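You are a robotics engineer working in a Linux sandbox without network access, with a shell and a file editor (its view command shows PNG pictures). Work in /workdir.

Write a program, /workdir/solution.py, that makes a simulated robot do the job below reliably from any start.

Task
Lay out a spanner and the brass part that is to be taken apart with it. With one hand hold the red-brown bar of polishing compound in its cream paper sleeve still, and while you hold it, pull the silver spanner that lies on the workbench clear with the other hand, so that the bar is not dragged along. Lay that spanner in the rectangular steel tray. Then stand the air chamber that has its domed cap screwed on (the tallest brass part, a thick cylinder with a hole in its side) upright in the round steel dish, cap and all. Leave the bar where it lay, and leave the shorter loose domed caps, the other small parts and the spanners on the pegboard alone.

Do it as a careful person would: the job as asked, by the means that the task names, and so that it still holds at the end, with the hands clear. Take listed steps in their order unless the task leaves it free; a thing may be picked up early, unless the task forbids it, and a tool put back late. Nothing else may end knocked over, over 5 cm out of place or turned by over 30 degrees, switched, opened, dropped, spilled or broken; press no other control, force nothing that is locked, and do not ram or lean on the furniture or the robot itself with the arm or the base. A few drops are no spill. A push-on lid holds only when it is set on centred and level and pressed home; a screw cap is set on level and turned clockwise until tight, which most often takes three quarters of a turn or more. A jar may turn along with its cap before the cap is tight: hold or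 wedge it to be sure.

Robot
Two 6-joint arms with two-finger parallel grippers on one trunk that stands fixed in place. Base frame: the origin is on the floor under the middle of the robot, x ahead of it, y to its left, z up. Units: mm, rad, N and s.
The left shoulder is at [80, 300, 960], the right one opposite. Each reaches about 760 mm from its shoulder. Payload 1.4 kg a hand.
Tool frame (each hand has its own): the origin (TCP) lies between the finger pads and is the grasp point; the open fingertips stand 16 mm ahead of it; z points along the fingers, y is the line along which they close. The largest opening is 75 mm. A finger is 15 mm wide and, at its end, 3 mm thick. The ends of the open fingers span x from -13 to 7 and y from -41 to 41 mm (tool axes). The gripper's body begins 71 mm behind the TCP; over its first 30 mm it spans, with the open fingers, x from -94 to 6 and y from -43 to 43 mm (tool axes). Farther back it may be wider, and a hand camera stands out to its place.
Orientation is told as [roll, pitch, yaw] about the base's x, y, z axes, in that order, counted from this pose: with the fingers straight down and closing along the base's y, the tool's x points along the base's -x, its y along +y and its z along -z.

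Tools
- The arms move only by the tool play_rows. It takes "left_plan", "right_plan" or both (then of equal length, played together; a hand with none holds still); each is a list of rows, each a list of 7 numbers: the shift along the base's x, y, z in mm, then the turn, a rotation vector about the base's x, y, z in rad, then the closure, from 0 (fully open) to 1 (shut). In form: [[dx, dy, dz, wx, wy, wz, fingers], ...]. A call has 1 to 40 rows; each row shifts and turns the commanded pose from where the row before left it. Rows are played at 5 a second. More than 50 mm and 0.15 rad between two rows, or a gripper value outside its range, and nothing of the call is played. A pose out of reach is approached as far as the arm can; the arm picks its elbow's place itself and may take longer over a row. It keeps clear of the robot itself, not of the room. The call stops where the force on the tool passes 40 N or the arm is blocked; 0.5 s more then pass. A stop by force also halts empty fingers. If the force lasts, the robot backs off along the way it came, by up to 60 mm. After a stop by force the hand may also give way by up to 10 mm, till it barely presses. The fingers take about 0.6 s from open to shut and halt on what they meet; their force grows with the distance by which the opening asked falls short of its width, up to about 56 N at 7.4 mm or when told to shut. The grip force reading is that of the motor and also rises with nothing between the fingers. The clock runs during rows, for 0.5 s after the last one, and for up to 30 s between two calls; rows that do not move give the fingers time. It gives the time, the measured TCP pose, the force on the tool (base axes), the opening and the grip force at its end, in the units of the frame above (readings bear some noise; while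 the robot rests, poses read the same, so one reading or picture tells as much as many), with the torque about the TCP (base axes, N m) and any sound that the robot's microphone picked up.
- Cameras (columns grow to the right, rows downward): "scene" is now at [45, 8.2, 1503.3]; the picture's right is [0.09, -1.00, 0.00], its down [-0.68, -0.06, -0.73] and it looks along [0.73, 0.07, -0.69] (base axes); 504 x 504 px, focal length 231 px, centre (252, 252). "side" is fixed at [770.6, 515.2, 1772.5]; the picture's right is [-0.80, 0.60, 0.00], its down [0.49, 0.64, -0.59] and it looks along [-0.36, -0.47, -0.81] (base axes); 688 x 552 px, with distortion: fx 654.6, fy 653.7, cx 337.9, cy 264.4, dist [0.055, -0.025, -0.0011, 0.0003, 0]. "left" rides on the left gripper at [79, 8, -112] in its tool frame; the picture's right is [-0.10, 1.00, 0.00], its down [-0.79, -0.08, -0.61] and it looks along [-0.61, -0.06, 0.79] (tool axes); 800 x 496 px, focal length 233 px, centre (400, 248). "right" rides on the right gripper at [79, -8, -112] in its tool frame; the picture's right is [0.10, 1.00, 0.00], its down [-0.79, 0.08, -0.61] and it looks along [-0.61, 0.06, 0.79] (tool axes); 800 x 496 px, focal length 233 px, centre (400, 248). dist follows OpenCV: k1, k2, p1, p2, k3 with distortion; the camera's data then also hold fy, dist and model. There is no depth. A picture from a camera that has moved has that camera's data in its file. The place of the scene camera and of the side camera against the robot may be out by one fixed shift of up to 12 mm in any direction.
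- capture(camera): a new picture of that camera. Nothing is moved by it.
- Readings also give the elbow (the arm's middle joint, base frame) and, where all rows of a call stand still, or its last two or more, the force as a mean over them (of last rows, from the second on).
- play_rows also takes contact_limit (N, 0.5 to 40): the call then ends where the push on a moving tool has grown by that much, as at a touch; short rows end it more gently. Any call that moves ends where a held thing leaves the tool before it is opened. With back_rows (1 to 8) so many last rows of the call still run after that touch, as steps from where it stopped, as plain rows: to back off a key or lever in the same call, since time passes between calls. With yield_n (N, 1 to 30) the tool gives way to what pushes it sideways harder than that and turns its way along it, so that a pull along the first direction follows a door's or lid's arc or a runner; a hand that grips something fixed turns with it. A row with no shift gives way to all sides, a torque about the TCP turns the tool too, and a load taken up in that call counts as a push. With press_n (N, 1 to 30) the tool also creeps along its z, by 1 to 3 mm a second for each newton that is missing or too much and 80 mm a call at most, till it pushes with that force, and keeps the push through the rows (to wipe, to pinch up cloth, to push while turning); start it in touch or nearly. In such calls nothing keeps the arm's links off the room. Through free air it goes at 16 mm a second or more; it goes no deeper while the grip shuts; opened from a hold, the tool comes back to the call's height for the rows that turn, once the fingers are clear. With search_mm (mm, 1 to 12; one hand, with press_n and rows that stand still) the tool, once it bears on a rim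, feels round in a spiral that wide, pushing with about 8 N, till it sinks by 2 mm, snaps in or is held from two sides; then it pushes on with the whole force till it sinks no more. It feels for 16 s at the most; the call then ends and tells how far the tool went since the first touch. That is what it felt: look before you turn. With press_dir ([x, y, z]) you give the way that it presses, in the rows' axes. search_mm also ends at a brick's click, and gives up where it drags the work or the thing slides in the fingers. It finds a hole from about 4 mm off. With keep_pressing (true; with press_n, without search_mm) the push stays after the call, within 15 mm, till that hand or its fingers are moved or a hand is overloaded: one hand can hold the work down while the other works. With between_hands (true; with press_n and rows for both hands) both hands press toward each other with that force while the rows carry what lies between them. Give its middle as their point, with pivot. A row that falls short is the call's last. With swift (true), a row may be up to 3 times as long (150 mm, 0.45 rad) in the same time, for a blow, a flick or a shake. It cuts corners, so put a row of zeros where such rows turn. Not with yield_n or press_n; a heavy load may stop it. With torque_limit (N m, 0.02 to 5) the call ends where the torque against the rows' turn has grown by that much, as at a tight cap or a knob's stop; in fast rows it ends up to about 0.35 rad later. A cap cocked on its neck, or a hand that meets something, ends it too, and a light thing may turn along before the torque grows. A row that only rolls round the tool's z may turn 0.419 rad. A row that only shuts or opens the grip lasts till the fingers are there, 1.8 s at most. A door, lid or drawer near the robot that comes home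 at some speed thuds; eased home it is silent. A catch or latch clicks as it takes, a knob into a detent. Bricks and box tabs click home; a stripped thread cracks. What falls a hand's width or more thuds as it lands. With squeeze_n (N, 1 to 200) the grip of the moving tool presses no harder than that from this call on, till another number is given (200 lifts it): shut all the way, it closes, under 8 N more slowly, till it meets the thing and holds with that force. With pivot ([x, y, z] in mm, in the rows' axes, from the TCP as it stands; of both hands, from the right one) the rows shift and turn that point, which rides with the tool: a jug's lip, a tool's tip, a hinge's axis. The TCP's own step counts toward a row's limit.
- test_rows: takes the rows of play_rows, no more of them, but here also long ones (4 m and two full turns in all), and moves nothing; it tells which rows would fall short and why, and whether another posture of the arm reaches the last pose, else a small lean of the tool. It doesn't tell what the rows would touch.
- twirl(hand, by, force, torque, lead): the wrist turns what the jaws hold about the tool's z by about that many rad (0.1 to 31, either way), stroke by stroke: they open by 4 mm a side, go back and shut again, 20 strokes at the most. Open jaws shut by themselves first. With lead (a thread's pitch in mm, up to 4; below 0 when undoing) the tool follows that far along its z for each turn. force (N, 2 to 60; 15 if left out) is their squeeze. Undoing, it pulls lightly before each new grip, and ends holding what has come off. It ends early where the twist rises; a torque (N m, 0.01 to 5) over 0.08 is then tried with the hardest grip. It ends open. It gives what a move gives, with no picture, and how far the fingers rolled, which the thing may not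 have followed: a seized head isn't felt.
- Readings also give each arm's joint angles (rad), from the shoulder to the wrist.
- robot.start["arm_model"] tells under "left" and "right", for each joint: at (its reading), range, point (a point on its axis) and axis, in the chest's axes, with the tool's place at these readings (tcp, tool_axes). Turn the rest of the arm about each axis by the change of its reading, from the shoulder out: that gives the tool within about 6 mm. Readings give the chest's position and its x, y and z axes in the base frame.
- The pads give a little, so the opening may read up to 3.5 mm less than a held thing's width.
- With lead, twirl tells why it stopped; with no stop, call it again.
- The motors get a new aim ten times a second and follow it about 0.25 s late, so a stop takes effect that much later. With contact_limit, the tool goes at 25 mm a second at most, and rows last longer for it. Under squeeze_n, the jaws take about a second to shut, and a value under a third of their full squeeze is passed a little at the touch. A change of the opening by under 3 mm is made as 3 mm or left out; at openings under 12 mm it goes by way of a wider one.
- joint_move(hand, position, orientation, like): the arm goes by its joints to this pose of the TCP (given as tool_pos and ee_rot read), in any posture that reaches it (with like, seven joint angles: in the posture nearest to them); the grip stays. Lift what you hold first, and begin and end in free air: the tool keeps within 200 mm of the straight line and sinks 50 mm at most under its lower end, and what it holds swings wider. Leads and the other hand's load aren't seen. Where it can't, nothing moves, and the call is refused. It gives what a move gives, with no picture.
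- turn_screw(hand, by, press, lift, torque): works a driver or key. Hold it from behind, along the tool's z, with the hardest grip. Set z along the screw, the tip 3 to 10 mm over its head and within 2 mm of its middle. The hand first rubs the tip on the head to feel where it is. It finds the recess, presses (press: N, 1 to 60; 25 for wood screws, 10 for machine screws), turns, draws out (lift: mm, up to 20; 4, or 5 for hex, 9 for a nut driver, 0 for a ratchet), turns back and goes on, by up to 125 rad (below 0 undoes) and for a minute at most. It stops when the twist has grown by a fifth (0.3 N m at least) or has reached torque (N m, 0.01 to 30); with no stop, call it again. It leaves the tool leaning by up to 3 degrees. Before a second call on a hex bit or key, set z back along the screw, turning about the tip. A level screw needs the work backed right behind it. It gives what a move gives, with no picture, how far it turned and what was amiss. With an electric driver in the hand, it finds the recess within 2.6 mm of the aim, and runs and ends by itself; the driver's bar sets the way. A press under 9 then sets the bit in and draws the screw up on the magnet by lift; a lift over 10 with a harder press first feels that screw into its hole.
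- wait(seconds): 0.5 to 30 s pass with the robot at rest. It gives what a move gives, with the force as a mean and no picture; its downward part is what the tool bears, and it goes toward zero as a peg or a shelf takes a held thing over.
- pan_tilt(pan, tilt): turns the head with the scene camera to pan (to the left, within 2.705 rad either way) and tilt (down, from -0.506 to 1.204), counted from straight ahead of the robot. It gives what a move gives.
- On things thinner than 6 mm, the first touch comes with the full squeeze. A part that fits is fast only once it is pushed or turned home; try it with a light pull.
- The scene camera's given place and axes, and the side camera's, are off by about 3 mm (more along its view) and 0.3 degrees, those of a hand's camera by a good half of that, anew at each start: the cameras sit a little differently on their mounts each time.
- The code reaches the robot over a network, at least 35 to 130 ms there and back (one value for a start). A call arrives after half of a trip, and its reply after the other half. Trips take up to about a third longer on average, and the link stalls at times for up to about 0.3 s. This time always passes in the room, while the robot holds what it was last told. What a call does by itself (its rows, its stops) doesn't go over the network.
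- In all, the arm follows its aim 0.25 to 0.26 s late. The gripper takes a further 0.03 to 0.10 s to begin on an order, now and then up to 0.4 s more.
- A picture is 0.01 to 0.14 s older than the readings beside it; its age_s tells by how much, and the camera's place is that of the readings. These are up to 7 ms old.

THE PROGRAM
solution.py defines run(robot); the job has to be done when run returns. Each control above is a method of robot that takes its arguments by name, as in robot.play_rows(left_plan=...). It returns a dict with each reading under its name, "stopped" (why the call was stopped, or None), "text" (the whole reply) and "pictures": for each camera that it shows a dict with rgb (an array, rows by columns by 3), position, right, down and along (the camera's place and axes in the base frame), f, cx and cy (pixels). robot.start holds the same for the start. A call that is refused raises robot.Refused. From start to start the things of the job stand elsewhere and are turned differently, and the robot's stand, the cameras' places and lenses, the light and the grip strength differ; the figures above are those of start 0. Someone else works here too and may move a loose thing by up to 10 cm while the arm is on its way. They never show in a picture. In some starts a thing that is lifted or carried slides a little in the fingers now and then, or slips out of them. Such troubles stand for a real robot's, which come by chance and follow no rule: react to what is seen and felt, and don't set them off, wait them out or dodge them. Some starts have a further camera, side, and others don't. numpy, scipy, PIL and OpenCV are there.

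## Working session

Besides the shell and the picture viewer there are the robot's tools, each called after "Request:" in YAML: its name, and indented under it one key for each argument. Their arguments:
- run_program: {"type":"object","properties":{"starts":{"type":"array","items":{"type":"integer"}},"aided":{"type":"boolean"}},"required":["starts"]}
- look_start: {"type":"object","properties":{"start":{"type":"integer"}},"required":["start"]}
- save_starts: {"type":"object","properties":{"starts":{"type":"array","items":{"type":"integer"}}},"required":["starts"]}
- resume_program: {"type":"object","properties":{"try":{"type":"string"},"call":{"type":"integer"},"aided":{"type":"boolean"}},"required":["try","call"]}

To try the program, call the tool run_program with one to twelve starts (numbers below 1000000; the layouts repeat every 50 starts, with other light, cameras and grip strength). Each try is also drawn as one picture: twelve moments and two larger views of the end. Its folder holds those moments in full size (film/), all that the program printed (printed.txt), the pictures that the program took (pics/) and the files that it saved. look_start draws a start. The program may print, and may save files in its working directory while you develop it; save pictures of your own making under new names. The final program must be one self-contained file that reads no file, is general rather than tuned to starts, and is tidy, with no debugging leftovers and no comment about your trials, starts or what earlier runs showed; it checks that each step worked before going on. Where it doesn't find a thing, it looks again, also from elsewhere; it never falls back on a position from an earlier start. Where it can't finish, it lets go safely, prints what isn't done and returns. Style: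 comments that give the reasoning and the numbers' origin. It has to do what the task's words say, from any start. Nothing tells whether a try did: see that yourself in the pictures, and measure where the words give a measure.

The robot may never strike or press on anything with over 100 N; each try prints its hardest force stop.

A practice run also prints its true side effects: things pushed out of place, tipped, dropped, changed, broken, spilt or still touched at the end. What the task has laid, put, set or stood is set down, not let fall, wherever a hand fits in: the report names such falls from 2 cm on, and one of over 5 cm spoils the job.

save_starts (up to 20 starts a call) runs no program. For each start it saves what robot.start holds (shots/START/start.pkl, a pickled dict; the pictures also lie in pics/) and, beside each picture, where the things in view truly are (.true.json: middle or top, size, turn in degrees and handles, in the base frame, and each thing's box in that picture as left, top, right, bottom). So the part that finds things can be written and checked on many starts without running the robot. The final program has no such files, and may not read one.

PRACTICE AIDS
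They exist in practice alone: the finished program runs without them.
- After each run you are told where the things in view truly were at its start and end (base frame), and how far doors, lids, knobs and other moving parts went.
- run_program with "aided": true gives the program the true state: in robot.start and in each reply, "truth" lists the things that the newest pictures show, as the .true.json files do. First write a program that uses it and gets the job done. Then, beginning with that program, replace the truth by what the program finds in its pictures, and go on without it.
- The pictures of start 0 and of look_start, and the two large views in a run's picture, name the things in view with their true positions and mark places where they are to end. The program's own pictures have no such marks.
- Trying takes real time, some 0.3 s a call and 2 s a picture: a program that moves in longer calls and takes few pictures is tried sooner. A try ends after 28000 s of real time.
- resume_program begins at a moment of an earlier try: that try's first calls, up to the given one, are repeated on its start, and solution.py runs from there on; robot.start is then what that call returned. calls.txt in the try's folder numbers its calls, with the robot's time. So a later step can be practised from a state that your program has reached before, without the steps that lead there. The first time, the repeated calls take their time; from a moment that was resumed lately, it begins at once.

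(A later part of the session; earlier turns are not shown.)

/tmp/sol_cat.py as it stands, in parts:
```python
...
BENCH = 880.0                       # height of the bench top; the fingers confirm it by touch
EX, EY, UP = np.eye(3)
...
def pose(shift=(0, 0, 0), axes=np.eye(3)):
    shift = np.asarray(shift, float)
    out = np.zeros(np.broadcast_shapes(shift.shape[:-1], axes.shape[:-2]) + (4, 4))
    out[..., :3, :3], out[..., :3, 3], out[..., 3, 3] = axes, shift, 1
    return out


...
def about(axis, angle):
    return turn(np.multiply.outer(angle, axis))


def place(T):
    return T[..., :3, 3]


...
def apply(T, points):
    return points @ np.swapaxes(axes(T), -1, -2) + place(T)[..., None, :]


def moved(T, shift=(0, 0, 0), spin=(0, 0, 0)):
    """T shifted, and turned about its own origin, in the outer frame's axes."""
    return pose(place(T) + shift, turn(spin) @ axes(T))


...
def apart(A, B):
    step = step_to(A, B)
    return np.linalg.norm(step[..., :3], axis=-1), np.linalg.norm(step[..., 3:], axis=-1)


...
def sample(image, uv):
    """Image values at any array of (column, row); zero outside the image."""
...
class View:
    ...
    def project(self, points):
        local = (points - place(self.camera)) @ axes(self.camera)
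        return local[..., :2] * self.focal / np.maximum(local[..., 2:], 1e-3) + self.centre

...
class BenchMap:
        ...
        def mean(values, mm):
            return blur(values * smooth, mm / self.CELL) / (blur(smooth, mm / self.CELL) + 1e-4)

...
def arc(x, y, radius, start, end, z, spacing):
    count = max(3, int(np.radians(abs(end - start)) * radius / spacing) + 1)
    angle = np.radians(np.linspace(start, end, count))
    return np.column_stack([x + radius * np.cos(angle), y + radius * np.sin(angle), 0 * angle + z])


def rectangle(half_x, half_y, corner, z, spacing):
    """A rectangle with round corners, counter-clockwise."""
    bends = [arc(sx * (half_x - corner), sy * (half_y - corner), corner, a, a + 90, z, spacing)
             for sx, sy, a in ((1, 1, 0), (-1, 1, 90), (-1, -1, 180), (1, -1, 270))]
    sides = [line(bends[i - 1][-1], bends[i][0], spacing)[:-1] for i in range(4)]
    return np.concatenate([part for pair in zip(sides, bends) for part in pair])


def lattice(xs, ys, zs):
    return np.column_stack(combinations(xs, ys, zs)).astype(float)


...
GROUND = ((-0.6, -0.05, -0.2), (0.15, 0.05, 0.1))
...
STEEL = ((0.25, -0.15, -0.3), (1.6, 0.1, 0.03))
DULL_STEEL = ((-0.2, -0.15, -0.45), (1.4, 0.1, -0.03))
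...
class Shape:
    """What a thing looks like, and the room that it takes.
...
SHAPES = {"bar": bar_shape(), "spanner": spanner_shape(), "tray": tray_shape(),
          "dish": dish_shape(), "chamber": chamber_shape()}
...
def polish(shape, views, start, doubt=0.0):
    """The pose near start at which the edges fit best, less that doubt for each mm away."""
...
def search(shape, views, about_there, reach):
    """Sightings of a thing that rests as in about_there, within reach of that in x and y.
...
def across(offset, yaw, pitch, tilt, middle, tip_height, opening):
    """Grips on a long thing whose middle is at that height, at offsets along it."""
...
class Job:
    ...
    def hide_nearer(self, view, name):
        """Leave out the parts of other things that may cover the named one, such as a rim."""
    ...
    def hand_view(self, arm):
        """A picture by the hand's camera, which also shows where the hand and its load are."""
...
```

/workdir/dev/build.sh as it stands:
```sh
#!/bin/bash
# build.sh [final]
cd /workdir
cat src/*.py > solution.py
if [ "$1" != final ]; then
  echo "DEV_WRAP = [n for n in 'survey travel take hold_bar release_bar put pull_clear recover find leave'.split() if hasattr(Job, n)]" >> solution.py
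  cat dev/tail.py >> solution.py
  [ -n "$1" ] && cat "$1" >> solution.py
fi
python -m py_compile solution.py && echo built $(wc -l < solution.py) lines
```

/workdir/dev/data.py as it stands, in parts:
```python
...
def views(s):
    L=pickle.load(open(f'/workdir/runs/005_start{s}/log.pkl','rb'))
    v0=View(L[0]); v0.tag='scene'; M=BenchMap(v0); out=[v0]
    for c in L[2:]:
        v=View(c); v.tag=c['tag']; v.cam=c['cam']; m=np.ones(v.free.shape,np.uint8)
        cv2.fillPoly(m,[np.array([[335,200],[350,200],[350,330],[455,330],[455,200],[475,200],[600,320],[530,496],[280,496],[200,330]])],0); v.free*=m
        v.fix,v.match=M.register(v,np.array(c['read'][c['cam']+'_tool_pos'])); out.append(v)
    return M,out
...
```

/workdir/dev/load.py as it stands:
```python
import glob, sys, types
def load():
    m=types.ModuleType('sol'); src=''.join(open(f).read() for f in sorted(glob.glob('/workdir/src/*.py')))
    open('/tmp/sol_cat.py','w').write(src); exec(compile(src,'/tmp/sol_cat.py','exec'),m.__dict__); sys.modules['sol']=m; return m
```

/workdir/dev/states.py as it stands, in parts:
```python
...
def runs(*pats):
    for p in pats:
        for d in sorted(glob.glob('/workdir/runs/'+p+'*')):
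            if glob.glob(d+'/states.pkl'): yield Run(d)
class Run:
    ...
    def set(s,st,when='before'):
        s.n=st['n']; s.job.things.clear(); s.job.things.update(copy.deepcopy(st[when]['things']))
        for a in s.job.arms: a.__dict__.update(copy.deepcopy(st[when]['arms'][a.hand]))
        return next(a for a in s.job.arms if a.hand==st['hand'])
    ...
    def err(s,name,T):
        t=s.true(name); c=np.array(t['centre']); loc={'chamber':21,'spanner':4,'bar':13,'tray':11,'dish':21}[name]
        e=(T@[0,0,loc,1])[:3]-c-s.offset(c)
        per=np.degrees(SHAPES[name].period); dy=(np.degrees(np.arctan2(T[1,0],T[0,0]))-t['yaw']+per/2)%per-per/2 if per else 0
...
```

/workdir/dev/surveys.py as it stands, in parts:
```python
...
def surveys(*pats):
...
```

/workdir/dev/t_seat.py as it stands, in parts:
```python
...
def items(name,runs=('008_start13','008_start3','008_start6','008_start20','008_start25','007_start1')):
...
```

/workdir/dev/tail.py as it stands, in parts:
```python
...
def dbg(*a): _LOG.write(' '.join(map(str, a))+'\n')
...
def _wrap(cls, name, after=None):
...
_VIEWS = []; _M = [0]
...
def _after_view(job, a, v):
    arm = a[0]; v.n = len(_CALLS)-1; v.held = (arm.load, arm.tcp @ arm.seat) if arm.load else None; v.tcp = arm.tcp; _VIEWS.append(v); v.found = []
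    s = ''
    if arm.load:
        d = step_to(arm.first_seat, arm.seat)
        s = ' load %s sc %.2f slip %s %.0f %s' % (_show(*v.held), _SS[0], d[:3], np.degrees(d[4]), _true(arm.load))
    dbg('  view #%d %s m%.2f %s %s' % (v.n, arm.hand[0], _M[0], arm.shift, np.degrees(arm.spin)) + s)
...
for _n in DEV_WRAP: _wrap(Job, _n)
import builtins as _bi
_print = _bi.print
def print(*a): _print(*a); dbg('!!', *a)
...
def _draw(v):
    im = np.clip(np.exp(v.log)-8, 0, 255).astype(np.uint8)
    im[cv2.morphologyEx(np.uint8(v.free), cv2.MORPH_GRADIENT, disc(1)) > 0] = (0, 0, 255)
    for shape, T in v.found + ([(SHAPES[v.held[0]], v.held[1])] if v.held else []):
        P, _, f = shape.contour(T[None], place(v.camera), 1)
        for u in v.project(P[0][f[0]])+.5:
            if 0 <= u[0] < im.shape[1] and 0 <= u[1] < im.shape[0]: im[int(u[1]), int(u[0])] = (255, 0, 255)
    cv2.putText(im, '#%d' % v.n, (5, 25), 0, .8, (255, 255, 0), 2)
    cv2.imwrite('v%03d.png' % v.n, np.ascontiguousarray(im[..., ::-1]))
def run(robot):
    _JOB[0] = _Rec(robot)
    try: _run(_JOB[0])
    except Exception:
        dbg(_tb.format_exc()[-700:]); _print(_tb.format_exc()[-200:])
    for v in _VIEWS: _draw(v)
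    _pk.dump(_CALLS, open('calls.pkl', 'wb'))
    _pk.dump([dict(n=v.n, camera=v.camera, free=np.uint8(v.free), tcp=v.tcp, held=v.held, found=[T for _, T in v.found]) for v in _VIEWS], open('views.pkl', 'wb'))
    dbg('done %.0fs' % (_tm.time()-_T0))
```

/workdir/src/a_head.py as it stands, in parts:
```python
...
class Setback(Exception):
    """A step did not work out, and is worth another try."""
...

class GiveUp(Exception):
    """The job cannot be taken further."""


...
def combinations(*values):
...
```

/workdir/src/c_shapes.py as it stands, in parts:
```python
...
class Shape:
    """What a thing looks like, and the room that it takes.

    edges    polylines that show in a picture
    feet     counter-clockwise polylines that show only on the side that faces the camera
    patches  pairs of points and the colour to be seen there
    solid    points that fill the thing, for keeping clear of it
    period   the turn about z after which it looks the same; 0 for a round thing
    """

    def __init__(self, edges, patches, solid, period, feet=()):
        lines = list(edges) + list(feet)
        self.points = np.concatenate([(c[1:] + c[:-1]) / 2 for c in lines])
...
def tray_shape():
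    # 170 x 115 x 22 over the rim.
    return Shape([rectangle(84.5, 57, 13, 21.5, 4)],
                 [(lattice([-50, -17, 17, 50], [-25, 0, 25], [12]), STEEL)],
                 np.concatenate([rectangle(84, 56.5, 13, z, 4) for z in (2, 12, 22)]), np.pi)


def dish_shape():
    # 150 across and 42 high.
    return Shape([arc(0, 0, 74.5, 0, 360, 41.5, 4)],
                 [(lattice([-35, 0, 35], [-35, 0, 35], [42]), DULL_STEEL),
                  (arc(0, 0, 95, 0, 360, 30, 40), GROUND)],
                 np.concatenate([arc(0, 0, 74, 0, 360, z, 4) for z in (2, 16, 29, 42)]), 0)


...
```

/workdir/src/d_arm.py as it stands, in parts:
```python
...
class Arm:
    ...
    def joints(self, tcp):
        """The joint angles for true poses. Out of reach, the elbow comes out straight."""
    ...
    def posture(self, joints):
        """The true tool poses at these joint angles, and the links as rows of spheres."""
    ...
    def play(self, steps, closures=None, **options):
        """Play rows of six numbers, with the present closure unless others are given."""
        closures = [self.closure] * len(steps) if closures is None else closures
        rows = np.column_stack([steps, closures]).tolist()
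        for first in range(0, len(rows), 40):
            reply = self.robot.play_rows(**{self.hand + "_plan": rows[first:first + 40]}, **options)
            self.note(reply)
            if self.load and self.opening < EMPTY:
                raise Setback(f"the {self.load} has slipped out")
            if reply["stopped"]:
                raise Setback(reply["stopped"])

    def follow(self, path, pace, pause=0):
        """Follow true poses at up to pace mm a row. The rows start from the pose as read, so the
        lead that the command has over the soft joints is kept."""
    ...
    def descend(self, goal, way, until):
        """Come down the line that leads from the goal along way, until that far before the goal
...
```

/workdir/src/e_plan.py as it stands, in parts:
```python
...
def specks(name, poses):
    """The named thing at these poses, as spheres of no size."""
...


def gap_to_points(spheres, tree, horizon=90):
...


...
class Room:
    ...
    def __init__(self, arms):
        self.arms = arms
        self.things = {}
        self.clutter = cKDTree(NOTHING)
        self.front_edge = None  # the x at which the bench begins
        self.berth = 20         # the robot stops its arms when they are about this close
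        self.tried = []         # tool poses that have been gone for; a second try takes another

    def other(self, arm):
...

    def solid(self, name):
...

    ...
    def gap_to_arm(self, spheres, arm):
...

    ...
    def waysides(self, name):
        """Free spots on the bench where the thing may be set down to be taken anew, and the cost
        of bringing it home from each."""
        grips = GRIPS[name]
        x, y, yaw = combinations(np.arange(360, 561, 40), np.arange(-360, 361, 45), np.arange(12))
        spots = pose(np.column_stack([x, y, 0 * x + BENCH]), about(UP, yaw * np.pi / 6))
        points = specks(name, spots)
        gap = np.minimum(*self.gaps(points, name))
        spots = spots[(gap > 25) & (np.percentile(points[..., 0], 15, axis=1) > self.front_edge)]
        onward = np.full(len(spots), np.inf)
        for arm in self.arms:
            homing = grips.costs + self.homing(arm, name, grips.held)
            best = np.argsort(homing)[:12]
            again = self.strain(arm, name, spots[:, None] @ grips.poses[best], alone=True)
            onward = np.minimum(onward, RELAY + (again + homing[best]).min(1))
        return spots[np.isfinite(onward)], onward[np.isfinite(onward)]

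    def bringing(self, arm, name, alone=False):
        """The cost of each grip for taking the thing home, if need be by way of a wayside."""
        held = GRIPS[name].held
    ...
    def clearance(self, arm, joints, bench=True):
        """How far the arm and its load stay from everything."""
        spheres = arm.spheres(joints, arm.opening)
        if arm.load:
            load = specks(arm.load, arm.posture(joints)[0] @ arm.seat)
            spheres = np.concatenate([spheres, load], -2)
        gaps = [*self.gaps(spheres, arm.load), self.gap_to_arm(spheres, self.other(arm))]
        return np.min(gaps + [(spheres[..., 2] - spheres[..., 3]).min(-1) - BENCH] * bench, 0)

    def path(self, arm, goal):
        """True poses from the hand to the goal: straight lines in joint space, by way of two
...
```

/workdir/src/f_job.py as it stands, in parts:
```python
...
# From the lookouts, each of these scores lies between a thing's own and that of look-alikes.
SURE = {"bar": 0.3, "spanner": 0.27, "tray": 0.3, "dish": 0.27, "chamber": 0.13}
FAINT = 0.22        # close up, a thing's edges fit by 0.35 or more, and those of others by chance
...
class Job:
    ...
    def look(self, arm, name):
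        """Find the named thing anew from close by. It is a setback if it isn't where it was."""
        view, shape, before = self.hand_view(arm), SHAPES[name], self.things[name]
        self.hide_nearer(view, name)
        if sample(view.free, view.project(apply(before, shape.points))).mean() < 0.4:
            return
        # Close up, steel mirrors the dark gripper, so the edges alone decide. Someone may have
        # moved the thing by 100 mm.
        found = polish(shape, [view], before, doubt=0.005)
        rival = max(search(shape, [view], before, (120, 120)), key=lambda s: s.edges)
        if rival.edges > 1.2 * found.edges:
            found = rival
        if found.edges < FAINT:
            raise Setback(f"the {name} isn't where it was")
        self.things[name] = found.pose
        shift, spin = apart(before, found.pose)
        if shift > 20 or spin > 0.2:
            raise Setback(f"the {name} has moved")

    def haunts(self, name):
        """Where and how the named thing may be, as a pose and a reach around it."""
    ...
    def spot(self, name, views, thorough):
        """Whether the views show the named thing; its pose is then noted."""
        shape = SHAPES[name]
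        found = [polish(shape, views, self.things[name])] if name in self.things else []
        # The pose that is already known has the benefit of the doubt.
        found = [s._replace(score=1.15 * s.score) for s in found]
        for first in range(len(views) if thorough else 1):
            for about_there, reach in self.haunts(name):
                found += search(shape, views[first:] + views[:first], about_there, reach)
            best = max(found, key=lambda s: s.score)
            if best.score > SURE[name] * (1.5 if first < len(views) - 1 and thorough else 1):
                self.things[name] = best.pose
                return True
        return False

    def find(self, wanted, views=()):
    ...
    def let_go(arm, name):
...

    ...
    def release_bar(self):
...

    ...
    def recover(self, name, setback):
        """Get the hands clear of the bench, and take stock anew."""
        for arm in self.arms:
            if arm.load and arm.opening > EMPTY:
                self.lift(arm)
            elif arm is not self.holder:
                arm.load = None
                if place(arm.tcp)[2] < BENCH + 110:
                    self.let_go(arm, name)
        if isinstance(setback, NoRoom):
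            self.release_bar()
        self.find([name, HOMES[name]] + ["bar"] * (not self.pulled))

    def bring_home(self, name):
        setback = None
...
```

```bash
cd /workdir/dev; export OMP_NUM_THREADS=1 OPENBLAS_NUM_THREADS=1; cat > t_tray2.py <<'E'
from surveys import *
import sol
def tray(feet): 
    return Shape([rectangle(84.5, 57, 13, 21.5, 4)],
                 [(lattice([-50, -17, 17, 50], [-25, 0, 25], [12]), STEEL)],
                 np.concatenate([rectangle(84, 56.5, 13, z, 4) for z in (2, 12, 22)]), np.pi, feet)
def dish(feet):
    return Shape([arc(0, 0, 74.5, 0, 360, 41.5, 4)],
                 [(lattice([-35, 0, 35], [-35, 0, 35], [42]), DULL_STEEL),
                  (arc(0, 0, 95, 0, 360, 30, 40), GROUND)],
                 np.concatenate([arc(0, 0, 74, 0, 360, z, 4) for z in (2, 16, 29, 42)]), 0, feet)
VAR={'tray':[tray([]),tray([rectangle(78,50.5,6,4.5,4)[::-1]]),tray([rectangle(78,50.5,6,4.5,4)[::-1],rectangle(78,50.5,6,0,4)])],
     'dish':[dish([]),dish([arc(0,0,62.5,360,0,14,4)])]}
if __name__=='__main__':
  n=sys.argv[1]
  for tag,V,T in surveys('008','013','014'):
    b=polish(SHAPES['bar'],V,T['bar']); off=place(b.pose)-place(T['bar']); s=tag.ljust(13)
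    for S in VAR[n]:
        t=polish(S,V,moved(T[n],off),0.005)
        F=search(S,V,pose((530,0,BENCH)),(220,600))
        d=[np.linalg.norm(place(f.pose)-place(t.pose)) for f in F]
        s+=' | true %.2f hit %.2f near %.2f far %.2f'%(t.score,*[max([f.score for f,x in zip(F,d) if a<=x<b],default=0) for a,b in ((0,5),(5,60),(60,1e4))])
    print(s,flush=True)
E
python t_tray2.py dish > /tmp/dish.txt & python t_tray2.py tray; wait; cat /tmp/dish.txt
```

```text
008_start10   | true 0.62 hit 0.63 near 0.00 far 0.00 | true 0.62 hit 0.62 near 0.00 far 0.00 | true 0.61 hit 0.61 near 0.60 far 0.00
008_start13   | true 0.56 hit 0.56 near 0.42 far 0.00 | true 0.55 hit 0.55 near 0.30 far 0.00 | true 0.55 hit 0.56 near 0.00 far 0.00
008_start20   | true 0.58 hit 0.55 near 0.51 far 0.00 | true 0.61 hit 0.62 near 0.41 far 0.00 | true 0.60 hit 0.60 near 0.00 far 0.00
008_start25   | true 0.62 hit 0.62 near 0.52 far 0.00 | true 0.61 hit 0.61 near 0.47 far 0.00 | true 0.61 hit 0.61 near 0.49 far 0.00
008_start3    | true 0.50 hit 0.50 near 0.43 far 0.00 | true 0.53 hit 0.53 near 0.00 far 0.00 | true 0.53 hit 0.54 near 0.00 far 0.00
008_start6    | true 0.53 hit 0.53 near 0.48 far 0.00 | true 0.54 hit 0.00 near 0.53 far 0.00 | true 0.57 hit 0.00 near 0.55 far 0.00
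013_start0    | true 0.59 hit 0.59 near 0.31 far 0.00 | true 0.58 hit 0.58 near 0.33 far 0.00 | true 0.58 hit 0.59 near 0.33 far 0.00
013_start10   | true 0.63 hit 0.63 near 0.00 far 0.00 | true 0.63 hit 0.63 near 0.00 far 0.00 | true 0.62 hit 0.62 near 0.00 far 0.00
013_start13   | true 0.57 hit 0.57 near 0.43 far 0.00 | true 0.55 hit 0.55 near 0.00 far 0.00 | true 0.55 hit 0.56 near 0.00 far 0.00
013_start17   | true 0.58 hit 0.58 near 0.55 far 0.00 | true 0.58 hit 0.59 near 0.49 far 0.00 | true 0.60 hit 0.60 near 0.50 far 0.00
013_start23   | true 0.58 hit 0.58 near 0.46 far 0.00 | true 0.61 hit 0.61 near 0.45 far 0.00 | true 0.61 hit 0.61 near 0.48 far 0.00
014_start51   | true 0.54 hit 0.54 near 0.48 far 0.00 | true 0.56 hit 0.56 near 0.41 far 0.00 | true 0.53 hit 0.54 near 0.00 far 0.00
014_start52   | true 0.59 hit 0.59 near 0.46 far 0.00 | true 0.60 hit 0.60 near 0.00 far 0.00 | true 0.61 hit 0.61 near 0.00 far 0.00
014_start54   | true 0.62 hit 0.62 near 0.54 far 0.00 | true 0.63 hit 0.63 near 0.46 far 0.00 | true 0.63 hit 0.63 near 0.00 far 0.00
014_start55   | true 0.53 hit 0.53 near 0.48 far 0.00 | true 0.56 hit 0.56 near 0.42 far 0.00 | true 0.55 hit 0.55 near 0.42 far 0.00
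014_start57   | true 0.58 hit 0.58 near 0.48 far 0.00 | true 0.61 hit 0.61 near 0.42 far 0.00 | true 0.61 hit 0.61 near 0.00 far 0.00
014_start58   | true 0.54 hit 0.55 near 0.56 far 0.00 | true 0.60 hit 0.60 near 0.49 far 0.00 | true 0.60 hit 0.60 near 0.49 far 0.00
014_start59   | true 0.59 hit 0.59 near 0.52 far 0.00 | true 0.62 hit 0.62 near 0.49 far 0.00 | true 0.64 hit 0.64 near 0.50 far 0.00
014_start61   | true 0.64 hit 0.66 near 0.00 far 0.00 | true 0.64 hit 0.65 near 0.46 far 0.00 | true 0.63 hit 0.63 near 0.00 far 0.00
008_start10   | true 0.49 hit 0.00 near 0.54 far 0.23 | true 0.57 hit 0.54 near 0.00 far 0.24
008_start13   | true 0.39 hit 0.39 near 0.00 far 0.23 | true 0.40 hit 0.40 near 0.00 far 0.20
008_start20   | true 0.36 hit 0.39 near 0.25 far 0.24 | true 0.39 hit 0.40 near 0.16 far 0.17
008_start25   | true 0.47 hit 0.48 near 0.30 far 0.23 | true 0.47 hit 0.48 near 0.00 far 0.21
008_start3    | true 0.44 hit 0.43 near 0.25 far 0.27 | true 0.40 hit 0.38 near 0.00 far 0.21
008_start6    | true 0.45 hit 0.00 near 0.43 far 0.23 | true 0.45 hit 0.45 near 0.00 far 0.21
013_start0    | true 0.48 hit 0.50 near 0.26 far 0.36 | true 0.48 hit 0.50 near 0.00 far 0.33
013_start10   | true 0.56 hit 0.54 near 0.28 far 0.23 | true 0.56 hit 0.55 near 0.00 far 0.24
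013_start13   | true 0.40 hit 0.40 near 0.00 far 0.22 | true 0.41 hit 0.41 near 0.00 far 0.20
013_start17   | true 0.53 hit 0.52 near 0.27 far 0.25 | true 0.58 hit 0.57 near 0.00 far 0.19
013_start23   | true 0.48 hit 0.50 near 0.27 far 0.23 | true 0.48 hit 0.50 near 0.17 far 0.16
014_start51   | true 0.45 hit 0.45 near 0.48 far 0.26 | true 0.52 hit 0.50 near 0.20 far 0.23
014_start52   | true 0.51 hit 0.49 near 0.30 far 0.17 | true 0.48 hit 0.47 near 0.22 far 0.14
014_start54   | true 0.55 hit 0.47 near 0.25 far 0.28 | true 0.55 hit 0.45 near 0.18 far 0.26
014_start55   | true 0.45 hit 0.45 near 0.27 far 0.24 | true 0.44 hit 0.44 near 0.18 far 0.24
014_start57   | true 0.49 hit 0.00 near 0.52 far 0.27 | true 0.53 hit 0.53 near 0.17 far 0.24
014_start58   | true 0.49 hit 0.49 near 0.28 far 0.27 | true 0.49 hit 0.49 near 0.16 far 0.26
014_start59   | true 0.33 hit 0.00 near 0.27 far 0.28 | true 0.36 hit 0.31 near 0.15 far 0.16
014_start61   | true 0.42 hit 0.43 near 0.21 far 0.27 | true 0.40 hit 0.41 near 0.00 far 0.20
```

```bash
cd /workdir; python - <<'E'
import re
p='src/c_shapes.py'; s=open(p).read()
s=s.replace('''    # 170 x 115 x 22 over the rim.
    return Shape([rectangle(84.5, 57, 13, 21.5, 4)],
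                 [(lattice([-50, -17, 17, 50], [-25, 0, 25], [12]), STEEL)],
                 np.concatenate([rectangle(84, 56.5, 13, z, 4) for z in (2, 12, 22)]), np.pi)''','''    # 170 x 115 x 22 over the rim, with a floor of 156 x 101.
    return Shape([rectangle(84.5, 57, 13, 21.5, 4)],
                 [(lattice([-50, -17, 17, 50], [-25, 0, 25], [12]), STEEL)],
                 np.concatenate([rectangle(84, 56.5, 13, z, 4) for z in (2, 12, 22)]), np.pi,
                 feet=[rectangle(78, 50.5, 6, 4.5, 4)[::-1]])''')
s=s.replace('''    # 150 across and 42 high.''','''    # 150 across and 42 high, with a floor 125 across.''')
s=s.replace('''for z in (2, 16, 29, 42)]), 0)''','''for z in (2, 16, 29, 42)]), 0,
                 feet=[arc(0, 0, 62.5, 360, 0, 14, 4)])''')
s=s.replace('''    feet     counter-clockwise polylines that show only on the side that faces the camera''','''    feet     polylines at the foot of a wall, which show only to an eye on their right''')
open(p,'w').write(s)
E
cd dev; export OMP_NUM_THREADS=1 OPENBLAS_NUM_THREADS=1; cat > t_all.py <<'E'
from surveys import *
names=sys.argv[1].split(',')
for tag,V,T in surveys(*(sys.argv[2:] or ('008','013','014'))):
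    b=polish(SHAPES['bar'],V,T['bar']); off=place(b.pose)-place(T['bar']); s=tag.ljust(13)
    for n in names:
        S=SHAPES[n]
        F=sum([search(S,V[k:]+V[:k],pose((530,0,BENCH)),(220,600)) for k in range(1)],[])
        F.sort(key=lambda f:-f.score); e=lambda f,m: place(f.pose)-place(T[m])-off
        s+=' | %s e%.2f s%.2f err%s'%(n,F[0].edges,F[0].score,e(F[0],n)[:2].round(0))
        far=[f for f in F if np.linalg.norm(e(f,n))>60]
        if far: 
            m=min(T,key=lambda m:np.linalg.norm(e(far[0],m))); s+=' far %.2f %s %.0f'%(far[0].score,m,np.linalg.norm(e(far[0],m)))
    print(s,flush=True)
E
python t_all.py tray,dish > /tmp/a.txt & python t_all.py chamber,spanner; wait; cat /tmp/a.txt
```

```text
008_start10   | chamber e0.40 s0.30 err[3. 1.] far 0.07 spanner 100 | spanner e0.51 s0.45 err[1. 0.]
008_start13   | chamber e0.35 s0.28 err[1. 1.] | spanner e0.46 s0.41 err[-0. -1.] far 0.15 spanner 161
008_start20   | chamber e0.42 s0.33 err[2. 2.] | spanner e0.56 s0.55 err[ 1. -1.]
008_start25   | chamber e0.41 s0.34 err[-0. -1.] far 0.07 tray 395 | spanner e0.51 s0.48 err[-2. -1.] far 0.14 tray 198
008_start3    | chamber e0.37 s0.29 err[-0. -0.] far 0.05 chamber 190 | spanner e0.61 s0.59 err[-0. -1.] far 0.14 tray 122
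008_start6    | chamber e0.37 s0.29 err[1. 0.] far 0.07 chamber 231 | spanner e0.52 s0.47 err[-1. -5.] far 0.16 tray 184
013_start0    | chamber e0.41 s0.31 err[1. 1.] far 0.06 spanner 161 | spanner e0.50 s0.46 err[ 1. -1.] far 0.15 tray 227
013_start10   | chamber e0.39 s0.30 err[4. 1.] far 0.08 spanner 101 | spanner e0.52 s0.45 err[ 1. -0.]
013_start13   | chamber e0.36 s0.28 err[2. 1.] | spanner e0.47 s0.43 err[ 0. -1.] far 0.15 spanner 161
013_start17   | chamber e0.45 s0.35 err[0. 0.] far 0.05 bar 143 | spanner e0.61 s0.58 err[-0.  1.] far 0.13 tray 246
013_start23   | chamber e0.45 s0.33 err[2. 1.] far 0.07 spanner 214 | spanner e0.54 s0.52 err[ 1. -1.] far 0.21 tray 144
014_start51   | chamber e0.40 s0.32 err[0. 2.] far 0.08 chamber 196 | spanner e0.62 s0.51 err[-3. -1.] far 0.14 spanner 147
014_start52   | chamber e0.38 s0.29 err[0. 3.] far 0.06 chamber 195 | spanner e0.65 s0.64 err[-4. -0.] far 0.16 spanner 119
014_start54   | chamber e0.45 s0.29 err[2. 1.] far 0.06 bar 154 | spanner e0.57 s0.57 err[-1.  2.] far 0.15 tray 69
014_start55   | chamber e0.33 s0.24 err[ 0. -1.] far 0.07 bar 167 | spanner e0.55 s0.55 err[-1. -0.]
014_start57   | chamber e0.44 s0.35 err[3. 1.] far 0.04 chamber 201 | spanner e0.60 s0.59 err[ 3. -1.]
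014_start58   | chamber e0.42 s0.30 err[-0.  3.] far 0.04 bar 127 | spanner e0.59 s0.59 err[-3.  2.] far 0.15 spanner 147
014_start59   | chamber e0.48 s0.40 err[1. 3.] far 0.07 bar 150 | spanner e0.54 s0.54 err[0. 1.] far 0.16 tray 163
014_start61   | chamber e0.44 s0.35 err[-0.  2.] far 0.06 bar 176 | spanner e0.62 s0.60 err[-1.  1.] far 0.14 tray 151
008_start10   | tray e0.62 s0.62 err[-2. -1.] | dish e0.57 s0.54 err[4. 4.] far 0.24 tray 14
008_start13   | tray e0.55 s0.55 err[-0. -4.] | dish e0.53 s0.40 err[2. 1.] far 0.20 tray 30
008_start20   | tray e0.62 s0.62 err[-1. -6.] | dish e0.50 s0.40 err[2. 4.] far 0.17 tray 19
008_start25   | tray e0.61 s0.61 err[-2.  1.] | dish e0.55 s0.48 err[2. 2.] far 0.21 tray 14
008_start3    | tray e0.53 s0.53 err[ 3. -3.] | dish e0.47 s0.38 err[1. 3.] far 0.21 tray 17
008_start6    | tray e0.53 s0.53 err[-7. -6.] | dish e0.55 s0.45 err[2. 6.] far 0.21 tray 20
013_start0    | tray e0.58 s0.58 err[-1. -3.] | dish e0.58 s0.50 err[2. 2.] far 0.33 tray 26
013_start10   | tray e0.63 s0.63 err[-2. -0.] | dish e0.58 s0.55 err[4. 4.] far 0.24 tray 14
013_start13   | tray e0.55 s0.55 err[-1. -3.] | dish e0.54 s0.41 err[2. 2.] far 0.20 tray 31
013_start17   | tray e0.59 s0.59 err[-2. -3.] | dish e0.63 s0.57 err[1. 2.] far 0.19 tray 36
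013_start23   | tray e0.61 s0.61 err[-1.  0.] | dish e0.59 s0.50 err[2. 3.] far 0.16 tray 38
014_start51   | tray e0.57 s0.56 err[-5. -1.] | dish e0.54 s0.50 err[-1.  6.] far 0.23 tray 7
014_start52   | tray e0.60 s0.60 err[-5. -3.] | dish e0.52 s0.47 err[1. 4.] far 0.14 tray 36
014_start54   | tray e0.63 s0.63 err[-1.  2.] | dish e0.55 s0.45 err[3. 1.] far 0.26 tray 20
014_start55   | tray e0.56 s0.56 err[-4.  1.] | dish e0.53 s0.44 err[3. 3.] far 0.24 tray 25
014_start57   | tray e0.61 s0.61 err[ 0. -6.] | dish e0.55 s0.53 err[5. 3.] far 0.24 tray 7
014_start58   | tray e0.60 s0.60 err[-4.  1.] | dish e0.57 s0.49 err[1. 4.] far 0.26 tray 18
014_start59   | tray e0.62 s0.62 err[-3. -2.] | dish e0.52 s0.31 err[1. 9.] far 0.16 tray 26
014_start61   | tray e0.68 s0.65 err[-3.  0.] | dish e0.52 s0.41 err[-1.  5.] far 0.20 tray 24
```

```bash
cd /workdir/dev; export OMP_NUM_THREADS=1 OPENBLAS_NUM_THREADS=1; cat > t_look.py <<'E'
from states import *
rng=np.random.default_rng(1); out=[]
for R in runs(*sys.argv[2:]):
    for st in R.S:
        name=st['name']
        if not name: continue
        arm=R.set(st); job=R.job; view=job.hand_view(arm); job.hide_nearer(view,name); S=SHAPES[name]; B=job.things[name]
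        rv=None
        for k in range(4):
            before=B
            if k:
                a=rng.uniform(0,2*np.pi); d=about(UP,a)[:,0] if k>1 else B[:3,0]*rng.choice([-1,1])
                before=moved(B,d*rng.uniform(25,100),UP*(rng.uniform(-.6,.6) if k==3 else 0))
            fr=sample(view.free, view.project(apply(before, S.points))).mean()
            if fr<.4: continue
            f=polish(S,[view],before,doubt=.005)
            if rv is None: rv=search(S,[view],B,(120,120)); t=polish(S,[view],B,doubt=.005)
            out.append(dict(tag=R.tag,n=st['n'],name=name,k=k,fr=fr,before=before,B=B,f=tuple(f),t=tuple(t),rv=[tuple(r) for r in rv],err=R.err(name,f.pose)))
    pickle.dump(out,open(sys.argv[1],'wb'))
E
python t_look.py /tmp/l1.pkl 012 013 & timeout 570 python t_look.py /tmp/l2.pkl 014; wait
```

```text
(no output)
```

```bash
cd /workdir/dev; export OMP_NUM_THREADS=1 OPENBLAS_NUM_THREADS=1; cat > t_look2.py <<'E'
from data import *
L=pickle.load(open('/tmp/l1.pkl','rb'))+pickle.load(open('/tmp/l2.pkl','rb'))
print(len(L), len({r['tag'] for r in L}))
def same(name,A,B):
    s,a=apart(A,B); return s<20 and a<.2
for name in SHAPES:
    R=[r for r in L if r['name']==name and r['k']==0]
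    e=np.array([r['f'][1] for r in R]); err=np.array([r['err'] for r in R])
    print(name,len(R),'edges',np.percentile(e,[0,5,25,50,100]),'score',np.percentile([r['f'][2] for r in R],[0,5,25,50,100]),'err rms',np.sqrt((err**2).mean(0)))
    M=[r for r in L if r['name']==name and r['k']]
    print('    stale edges',np.percentile([r['f'][1] for r in M],[50,75,90,97,100]),'score',np.percentile([r['f'][2] for r in M],[50,75,90,97,100]),len(M))
    for r in R:
        best=max(r['rv'],key=lambda s:s[1])
        if (best[1]>1.05*r['f'][1]) or r['f'][1]<.3: print('   FA',r['tag'],r['n'],'fr %.2f found %.2f/%.2f rival %.2f/%.2f'%(r['fr'],*r['f'][1:],*best[1:]),np.array(apart(r['B'],best[0])),r['err'])
    for r in M:
        best=max(r['rv'],key=lambda s:s[1])
        if best[1]<1.45*r['f'][1] and r['f'][1]>.22 and not same(name,r['f'][0],r['t'][0]): print('   MISS',r['tag'],r['n'],r['k'],'fr %.2f found %.2f/%.2f rival %.2f/%.2f'%(r['fr'],*r['f'][1:],*best[1:]),np.array(apart(r['f'][0],best[0])),'true %.2f/%.2f'%r['t'][1:])
E
python t_look2.py
```

```text
591 11
bar 24 edges [0.19 0.39 0.58 0.63 0.73] score [0.   0.16 0.45 0.57 0.7 ] err rms [0.92 1.7  0.   0.64 0.  ]
    stale edges [0.19 0.32 0.37 0.42 0.49] score [0.   0.02 0.07 0.15 0.23] 71
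   FA 014_start55 17 fr 1.00 found 0.19/0.12 rival 0.27/0.11 [123.53   0.85] [-1.65 -5.36  0.    0.27  0.  ]
   MISS 013_start23 17 1 fr 0.80 found 0.49/0.01 rival 0.54/0.17 [71.27  3.14] true 0.73/0.00
   MISS 014_start55 13 2 fr 0.55 found 0.33/0.00 rival 0.40/0.39 [37.93  0.02] true 0.40/0.39
   MISS 014_start55 31 1 fr 0.67 found 0.27/0.01 rival 0.38/0.35 [79.49  0.02] true 0.38/0.35
   MISS 014_start61 13 1 fr 1.00 found 0.43/0.03 rival 0.62/0.61 [37.29  0.  ] true 0.62/0.61
spanner 51 edges [0.33 0.38 0.47 0.51 0.71] score [0.   0.2  0.29 0.39 0.65] err rms [2.42 2.32 0.99 0.7  0.97]
    stale edges [0.15 0.22 0.27 0.33 0.49] score [0.05 0.1  0.16 0.2  0.39] 151
   FA 013_start0 61 fr 0.74 found 0.48/0.37 rival 0.52/0.00 [108.6    0.33] [-2.87  1.01  0.18 -0.28 -0.16]
   FA 014_start51 90 fr 0.83 found 0.40/0.40 rival 0.44/0.00 [19.16  3.12] [ 1.04 -1.2  -3.66 -0.72  0.67]
   FA 014_start61 31 fr 1.00 found 0.33/0.25 rival 0.45/0.22 [142.75   1.67] [-1.95  2.07  0.   -0.46 -1.  ]
   FA 014_start61 43 fr 1.00 found 0.38/0.28 rival 0.42/0.26 [146.57   1.63] [-2.03  1.72  0.   -0.46 -1.  ]
   MISS 013_start10 85 3 fr 0.98 found 0.49/0.15 rival 0.50/0.43 [90.09  0.26] true 0.49/0.42
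   MISS 013_start17 29 1 fr 1.00 found 0.27/0.12 rival 0.32/0.20 [72.19  0.9 ] true 0.46/0.21
   MISS 013_start17 100 1 fr 1.00 found 0.32/0.02 rival 0.35/0.19 [65.51  0.47] true 0.47/0.35
   MISS 013_start17 100 2 fr 0.81 found 0.28/0.09 rival 0.35/0.19 [125.3    0.38] true 0.47/0.35
   MISS 013_start17 100 3 fr 0.83 found 0.38/0.19 rival 0.35/0.19 [45.47  0.48] true 0.47/0.35
   MISS 014_start61 79 1 fr 0.53 found 0.42/0.39 rival 0.45/0.01 [47.19  0.01] true 0.48/0.38
tray 23 edges [0.49 0.51 0.59 0.63 0.73] score [0.   0.49 0.58 0.62 0.73] err rms [2.54 2.15 0.   0.54 0.  ]
    stale edges [0.28 0.36 0.43 0.48 0.54] score [0.11 0.24 0.33 0.41 0.54] 55
   MISS 012_start12 90 2 fr 0.55 found 0.47/0.08 rival 0.68/0.68 [104.89   3.13] true 0.68/0.68
   MISS 013_start10 51 2 fr 0.43 found 0.35/0.14 rival 0.50/0.50 [38.68  0.03] true 0.57/0.57
   MISS 013_start10 72 1 fr 0.56 found 0.46/0.27 rival 0.61/0.61 [33.6   3.13] true 0.61/0.61
   MISS 013_start23 72 3 fr 0.56 found 0.54/0.54 rival 0.69/0.54 [54.05  3.14] true 0.70/0.50
   MISS 014_start55 67 2 fr 0.73 found 0.49/0.29 rival 0.69/0.69 [41.06  0.01] true 0.69/0.69
dish 24 edges [0.4  0.42 0.52 0.57 0.74] score [0.15 0.18 0.43 0.46 0.63] err rms [1.77 2.78 0.   0.   0.  ]
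    stale edges [0.09 0.14 0.17 0.51 0.64] score [0.06 0.09 0.13 0.42 0.64] 69
   FA 013_start13 118 fr 0.43 found 0.40/0.20 rival 0.43/0.27 [148.48   0.  ] [-1.02 -2.38  0.    0.    0.  ]
   MISS 013_start10 110 3 fr 0.80 found 0.64/0.64 rival 0.64/0.46 [0.14 0.52] true 0.64/0.46
chamber 33 edges [0.32 0.43 0.49 0.51 0.63] score [0.02 0.14 0.2  0.29 0.48] err rms [1.65 2.37 0.   0.   0.  ]
    stale edges [0.06 0.13 0.16 0.23 0.59] score [0.   0.01 0.05 0.12 0.25] 90
   FA 013_start13 153 fr 1.00 found 0.32/0.02 rival 0.49/0.00 [20.16  0.  ] [  5.36 -10.6    0.     0.     0.  ]
```

```bash
cd /workdir; python - <<'E'
def sub(p,a,b):
    s=open(p).read(); assert s.count(a)==1,(p,a,s.count(a)); open(p,'w').write(s.replace(a,b))
f='src/f_job.py'
sub(f,'"dish": 0.27,','"dish": 0.2,')
sub(f,'before, (120, 120))','before, (100, 100))')
sub(f,'''        shape = SHAPES[name]
        found = [polish(shape, views, self.things[name])] if name in self.things else []
        # The pose that is already known has the benefit of the doubt.
        found = [s._replace(score=1.15 * s.score) for s in found]
        for first in range(len(views) if thorough else 1):
            for about_there, reach in self.haunts(name):
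                found += search(shape, views[first:] + views[:first], about_there, reach)
            best = max(found, key=lambda s: s.score)
            if best.score > SURE[name] * (1.5 if first < len(views) - 1 and thorough else 1):
                self.things[name] = best.pose
                return True
        return False
''','''        def credit(sighting):
            off = {other: apart(T, sighting.pose)[0] for other, T in self.things.items()}
            # The tray could pass for the dish, but their middles can't be closer than 130 mm.
            if name == "dish" and off.get("tray", np.inf) < 100:
                return 0
            # The known place has the benefit of the doubt, and only the fingers send things far.
            shift = off.get(name, 0)
            return sighting.score * (1.15 if shift < 8 and name in off else
                                     1 if shift < 130 or name in self.touched else 0.6)

        shape = SHAPES[name]
        found = [polish(shape, views, self.things[name])] if name in self.things else []
        for first in range(len(views) if thorough else 1):
            for about_there, reach in self.haunts(name):
                found += search(shape, views[first:] + views[:first], about_there, reach)
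            # A bare pass is accepted only once every view has had its say.
            best = max(found, key=credit)
            if credit(best) > SURE[name] * (1 if first == len(views) - 1 else 1.5):
                self.things[name] = best.pose
                return True
        return False
''')
sub(f,'''        if isinstance(setback, NoRoom):
            self.release_bar()
''','''        if isinstance(setback, NoRoom):
            self.release_bar()
        if isinstance(setback, Crowded):
            self.room.berth += 8
''')
sub(f,'''        for arm in self.arms:
            with suppress(Setback):
                if arm.load:
                    arm.descend(moved(arm.tcp, -300 * UP), UP, 0)
            with suppress(Setback):
                if arm.load or place(arm.tcp)[2] < BENCH + 110:
                    self.let_go(arm, arm.load or "bar")
            with suppress(Setback):
''','''        regardless = suppress(Setback, self.robot.Refused)
        for arm in self.arms:
            with regardless:
                if arm.load:
                    arm.descend(moved(arm.tcp, -300 * UP), UP, 0)
            with regardless:
                if arm.load or place(arm.tcp)[2] < BENCH + 110:
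                    self.let_go(arm, arm.load or "bar")
            with regardless:
''')
sub('src/a_head.py','''class GiveUp(''','''class Crowded(Setback):
    """The robot has held one arm back from the other."""


class GiveUp(''')
sub('src/d_arm.py','''                raise Setback(reply["stopped"])
''','''                raise Setback(reply["stopped"])
            if "would meet the other arm" in reply["text"]:
                raise Crowded("the arms are in each other's way")
''')
e='src/e_plan.py'
sub(e,"self.berth = 20         # the robot stops its arms when they are about this close","self.berth = 25         # the robot stops its arms when they are up to this far apart")
sub(e,'''        """How far the arm and its load stay from everything."""
        spheres = arm.spheres(joints, arm.opening)
        if arm.load:
            load = specks(arm.load, arm.posture(joints)[0] @ arm.seat)
            spheres = np.concatenate([spheres, load], -2)
        gaps = [*self.gaps(spheres, arm.load), self.gap_to_arm(spheres, self.other(arm))]
''','''        """How far the arm and its load stay from everything."""
        spheres, gaps = arm.spheres(joints, arm.opening), []
        if arm.load:
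            load = specks(arm.load, arm.posture(joints)[0] @ arm.seat)
            spheres = np.concatenate([spheres, load], -2)
            # A load that slips out must land on the bench, with 30 mm to bounce in.
            gaps.append(load[..., 0].mean(-1) - self.front_edge - 30)
        gaps += [*self.gaps(spheres, arm.load), self.gap_to_arm(spheres, self.other(arm))]
''')
sub(e,'''        x, y, yaw = combinations(np.arange(360, 561, 40), np.arange(-360, 361, 45), np.arange(12))''','''        x, y, yaw = combinations(self.front_edge + np.arange(50, 251, 40), np.arange(-360, 361, 45),
                                 np.arange(12))''')
t='dev/tail.py'
sub(t,"v.tcp = arm.tcp; _VIEWS.append(v); v.found = []","v.tcp = arm.tcp; _VIEWS.append(v); v.found = []\n    while len(_VIEWS) > 2: _draw(_VIEWS.pop(0))")
sub(t,"    cv2.imwrite('v%03d.png' % v.n, np.ascontiguousarray(im[..., ::-1]))\n","    cv2.imwrite('v%03d.png' % v.n, np.ascontiguousarray(im[..., ::-1]))\n    _DONE.append(dict(n=v.n, camera=v.camera, free=np.uint8(v.free), tcp=v.tcp, held=v.held, found=[T for _, T in v.found]))\n_DONE = []\n")
sub(t,"_pk.dump([dict(n=v.n, camera=v.camera, free=np.uint8(v.free), tcp=v.tcp, held=v.held, found=[T for _, T in v.found]) for v in _VIEWS], open","_pk.dump(_DONE, open")
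sub(t,"    dbg('done %.0fs' % (_tm.time()-_T0))","    import resource\n    dbg('done %.0fs %dMB' % (_tm.time()-_T0, resource.getrusage(0).ru_maxrss/1000), 'gaps', {k: (round(g), n) for k, (g, n) in _GAP.items() if g < 10})")
sub(t,"import builtins as _bi","""_GAP = {}; _J = [None, None]; _init = Job.__init__
def _init2(job, robot): _init(job, robot); _J[0] = job
Job.__init__ = _init2
_take3 = Job.take
def _take4(job, arm, name, i): arm.target = name; _take3(job, arm, name, i)
Job.take = _take4
def _after_play(arm, a, r):
    job = _J[0]; S = arm.spheres(arm.joints(arm.tcp), arm.opening)
    g = {n: gap_to_points(S, cKDTree(job.room.solid(n))) for n in job.things if n != getattr(arm, 'target', None)}
    g['clutter'] = gap_to_points(S, job.room.clutter) + 8; g['arm'] = job.room.gap_to_arm(S, job.room.other(arm)) + job.room.berth - 25
    for k, x in g.items():
        if x < _GAP.get(k, (99,))[0]: _GAP[k] = (float(x), len(_CALLS)-1)
_wrap(Arm, 'play', _after_play)
import builtins as _bi""")
E
cat dev/t_berth.py; cat dev/t_plan.py
```

```text
from t_plan import *
def job(s):
    o=[]
    for b in (10,20,30):
        arms,room=mkroom(truth(s)); room.berth=b
        try: h,hold=room.share_out()
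        except NoRoom: o.append('NONE'); continue
        p=room.other(h); c=room.taking(h,'bar',True)[hold]; h.read=room.things['bar']@GRIPS['bar'].poses[hold]; h.opening=36; cs=room.bringing(p,'spanner'); pull=cs.argmin()
        g=room.gap_to_arm(p.spheres(p.joints(room.things['spanner']@GRIPS['spanner'].poses[pull]),48),h)+b
        o.append('%s %.1f+%.1f gap %d'%(h.hand[0],c,cs.min(),g))
    return s,o
with mp.Pool(2) as p:
    for s,o in p.imap(job,range(30)):
        if len(set(o))>1: print(s,' | '.join(o),flush=True)
import sys; sys.path.insert(0,'dev')
from data import *
import multiprocessing as mp
class R:
    start={h+k:v for h,s in HANDS.items() for k,v in (('_tool_pos',[190,570*s,1040]),('_ee_rot',[0,-.2,1.13*s]),('_opening',75))}
def truth2(s):
    try: return truth(s)
    except Exception: return pickle.load(open('/tmp/t4.pkl','rb'))
def desc(name,i):
    G=GRIPS[name].poses[i]; e=Rotation.from_matrix(axes(G)@DOWN).as_euler('ZXY',degrees=True)
    return 'u%3.0f z%2.0f yaw%4.0f t%3.0f p%3.0f'%((G@[-3,0,12,1])[0]+0.01,G[2,3],e[0],e[1],-e[2])
def mkroom(T):
    arms=[Arm(R,h) for h in HANDS]; room=Room(arms); room.things=T; room.front_edge=T['chamber'][0,3]-190
    return arms,room
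def job(s):
    arms,room=mkroom(truth(s)); t=time.time()
    h,hold=room.share_out()
    o=f'{s:2d} '
    if h:
        p=room.other(h); h.read=room.things['bar']@GRIPS['bar'].poses[hold]; h.opening=36; cs=room.bringing(p,'spanner'); pull=cs.argmin(); d=cs.min(); h.note(R.start)
        o+=h.hand[0]+' bar '+desc('bar',hold)+' | sp '+desc('spanner',pull)+' direct %.1f'%d
    o+=' %.1fs'%(time.time()-t); t=time.time()
    cs=room.bringing(arms[0],'chamber'); o+=' | ch %.1f '%cs.min()+desc('chamber',cs.argmin())+' %.1fs'%(time.time()-t)
    return o
if __name__=='__main__':
  with mp.Pool(2) as p:
    for o in p.imap(job,range(30)): print(o,flush=True)
```

```bash
cd /workdir/dev; export OMP_NUM_THREADS=1 OPENBLAS_NUM_THREADS=1; time python t_plan.py; cd ..; dev/build.sh
```

```text
 0 l bar u 24 z31 yaw  -0 t-18 p 40 | sp u -0 z17 yaw-164 t  6 p 48 direct 8.1 1.0s | ch 0.0 u  2 z27 yaw  75 t  0 p 40 0.2s
 1 l bar u  0 z22 yaw 180 t  0 p 20 | sp u  0 z17 yaw  -0 t  0 p 24 direct 0.1 2.1s | ch 0.0 u  4 z28 yaw  45 t  0 p 30 0.1s
 2 l bar u-24 z34 yaw  -0 t 24 p 20 | sp u  0 z17 yaw  -0 t  0 p 24 direct 0.1 2.6s | ch 0.0 u  4 z28 yaw  45 t  0 p 30 0.3s
 3 l bar u  0 z31 yaw 180 t-18 p 10 | sp u-15 z17 yaw 180 t  0 p 16 direct 0.7 2.2s | ch 0.0 u -3 z28 yaw 120 t  0 p 30 0.1s
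 4 l bar u  0 z22 yaw  -0 t  0 p 20 | sp u  0 z17 yaw 180 t  0 p 32 direct 0.3 1.3s | ch 0.0 u  4 z28 yaw  30 t  0 p 30 0.3s
 5 l bar u 24 z25 yaw  -0 t -6 p 40 | sp u-15 z17 yaw   8 t  0 p 40 direct 2.7 1.4s | ch 0.1 u -5 z27 yaw 135 t  0 p 40 0.2s
 6 l bar u  0 z22 yaw 180 t  0 p 30 | sp u  0 z17 yaw 180 t  0 p 32 direct 0.3 0.4s | ch 0.6 u -3 z27 yaw 120 t  0 p 40 0.1s
 7 l bar u-48 z22 yaw  -0 t  0 p 40 | sp u  0 z17 yaw 180 t  0 p 24 direct 0.1 1.5s | ch 0.0 u  6 z27 yaw  30 t  0 p 40 0.1s
 8 l bar u  0 z27 yaw 180 t 12 p 50 | sp u  0 z17 yaw 180 t  0 p 24 direct 0.2 2.7s | ch 0.0 u  1 z28 yaw  75 t  0 p 30 0.1s
 9 l bar u 48 z34 yaw 180 t 24 p-10 | sp u  0 z17 yaw 180 t  0 p 40 direct 1.1 1.0s | ch 0.0 u  6 z27 yaw  30 t  0 p 40 0.2s
10 l bar u  0 z26 yaw  -0 t -6 p 20 | sp u 30 z17 yaw 172 t -6 p 48 direct 8.9 0.6s | ch 0.0 u  3 z28 yaw  60 t  0 p 30 0.2s
11 l bar u 48 z25 yaw 180 t -6 p 40 | sp u  0 z17 yaw-172 t  0 p 40 direct 2.0 1.6s | ch 0.0 u  4 z28 yaw  45 t  0 p 30 0.1s
12 r bar u-48 z25 yaw  -0 t -6 p 40 | sp u  0 z17 yaw  -0 t  0 p 32 direct 6.9 1.5s | ch 0.0 u  2 z27 yaw  75 t  0 p 40 0.1s
13 l bar u  0 z22 yaw  -0 t  0 p 30 | sp u  0 z17 yaw  -0 t  0 p 40 direct 0.8 0.2s | ch 0.7 u -2 z27 yaw 105 t  0 p 50 0.1s
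14 l bar u  0 z22 yaw  -0 t  0 p 20 | sp u  0 z17 yaw 180 t  0 p 16 direct 0.0 0.9s | ch 0.0 u  4 z28 yaw  45 t  0 p 30 0.1s
15 l bar u  0 z22 yaw  -0 t  0 p 20 | sp u  0 z17 yaw  -0 t  0 p 24 direct 0.1 2.2s | ch 0.0 u  4 z28 yaw  45 t  0 p 30 0.1s
16 l bar u 48 z33 yaw  -0 t-24 p 40 | sp u 15 z17 yaw 180 t  0 p 40 direct 2.3 1.3s | ch 0.0 u  3 z27 yaw  60 t -0 p 40 0.1s
17 r bar u  0 z22 yaw 180 t  0 p 40 | sp u  0 z17 yaw 180 t  0 p 24 direct 6.5 1.9s | ch 0.0 u  4 z28 yaw  45 t  0 p 30 0.1s
18 l bar u  0 z25 yaw 180 t -6 p 10 | sp u  0 z17 yaw 180 t  0 p 24 direct 0.3 1.5s | ch 0.0 u  4 z28 yaw  45 t  0 p 30 0.1s
19 l bar u 24 z22 yaw 180 t  0 p 20 | sp u  0 z17 yaw 180 t  0 p 32 direct 0.4 0.3s | ch 0.0 u  4 z28 yaw  45 t  0 p 30 0.1s
20 l bar u  0 z28 yaw  -0 t-12 p 20 | sp u  0 z17 yaw  -0 t  0 p 24 direct 0.1 0.5s | ch 0.0 u  5 z27 yaw  45 t  0 p 40 0.2s
21 l bar u  0 z22 yaw 180 t  0 p 10 | sp u  0 z17 yaw 180 t  0 p 24 direct 0.1 0.8s | ch 0.0 u  4 z28 yaw  30 t  0 p 30 0.2s
22 l bar u  0 z22 yaw  -0 t  0 p 30 | sp u 15 z17 yaw-172 t  0 p 40 direct 2.4 0.2s | ch 0.5 u  2 z27 yaw  75 t  0 p 40 0.1s
23 l bar u 24 z31 yaw  -0 t-12 p-20 | sp u-30 z17 yaw-164 t  0 p 40 direct 5.1 0.5s | ch 0.0 u  2 z27 yaw  75 t  0 p 40 0.1s
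24 l bar u  0 z22 yaw 180 t  0 p 20 | sp u  0 z17 yaw 180 t  0 p 24 direct 0.2 1.0s | ch 0.0 u  4 z28 yaw  45 t  0 p 30 0.1s
25 l bar u  0 z22 yaw 180 t  0 p 10 | sp u  0 z17 yaw   8 t  0 p 40 direct 1.4 0.6s | ch 0.0 u  4 z28 yaw  45 t  0 p 30 0.1s
26 l bar u-24 z22 yaw  -0 t  0 p 20 | sp u  0 z18 yaw   8 t  0 p -8 direct 3.0 1.6s | ch 0.1 u  5 z28 yaw  15 t  0 p 30 0.1s
27 l bar u  0 z22 yaw  -0 t  0 p 20 | sp u  0 z17 yaw-172 t  0 p 40 direct 1.4 0.2s | ch 0.0 u  5 z27 yaw  45 t  0 p 40 0.1s
28 l bar u  0 z26 yaw 180 t  6 p 20 | sp u  0 z17 yaw  -0 t  0 p 24 direct 0.1 0.6s | ch 0.0 u  5 z27 yaw  45 t  0 p 40 0.1s
29 l bar u  0 z22 yaw  -0 t  0 p 30 | sp u  0 z17 yaw  -0 t  0 p 40 direct 0.8 0.2s | ch 0.0 u  5 z27 yaw  45 t  0 p 40 0.1s
built 1641 lines
real	0m20.397s
user	0m29.602s
sys	0m0.451s
```

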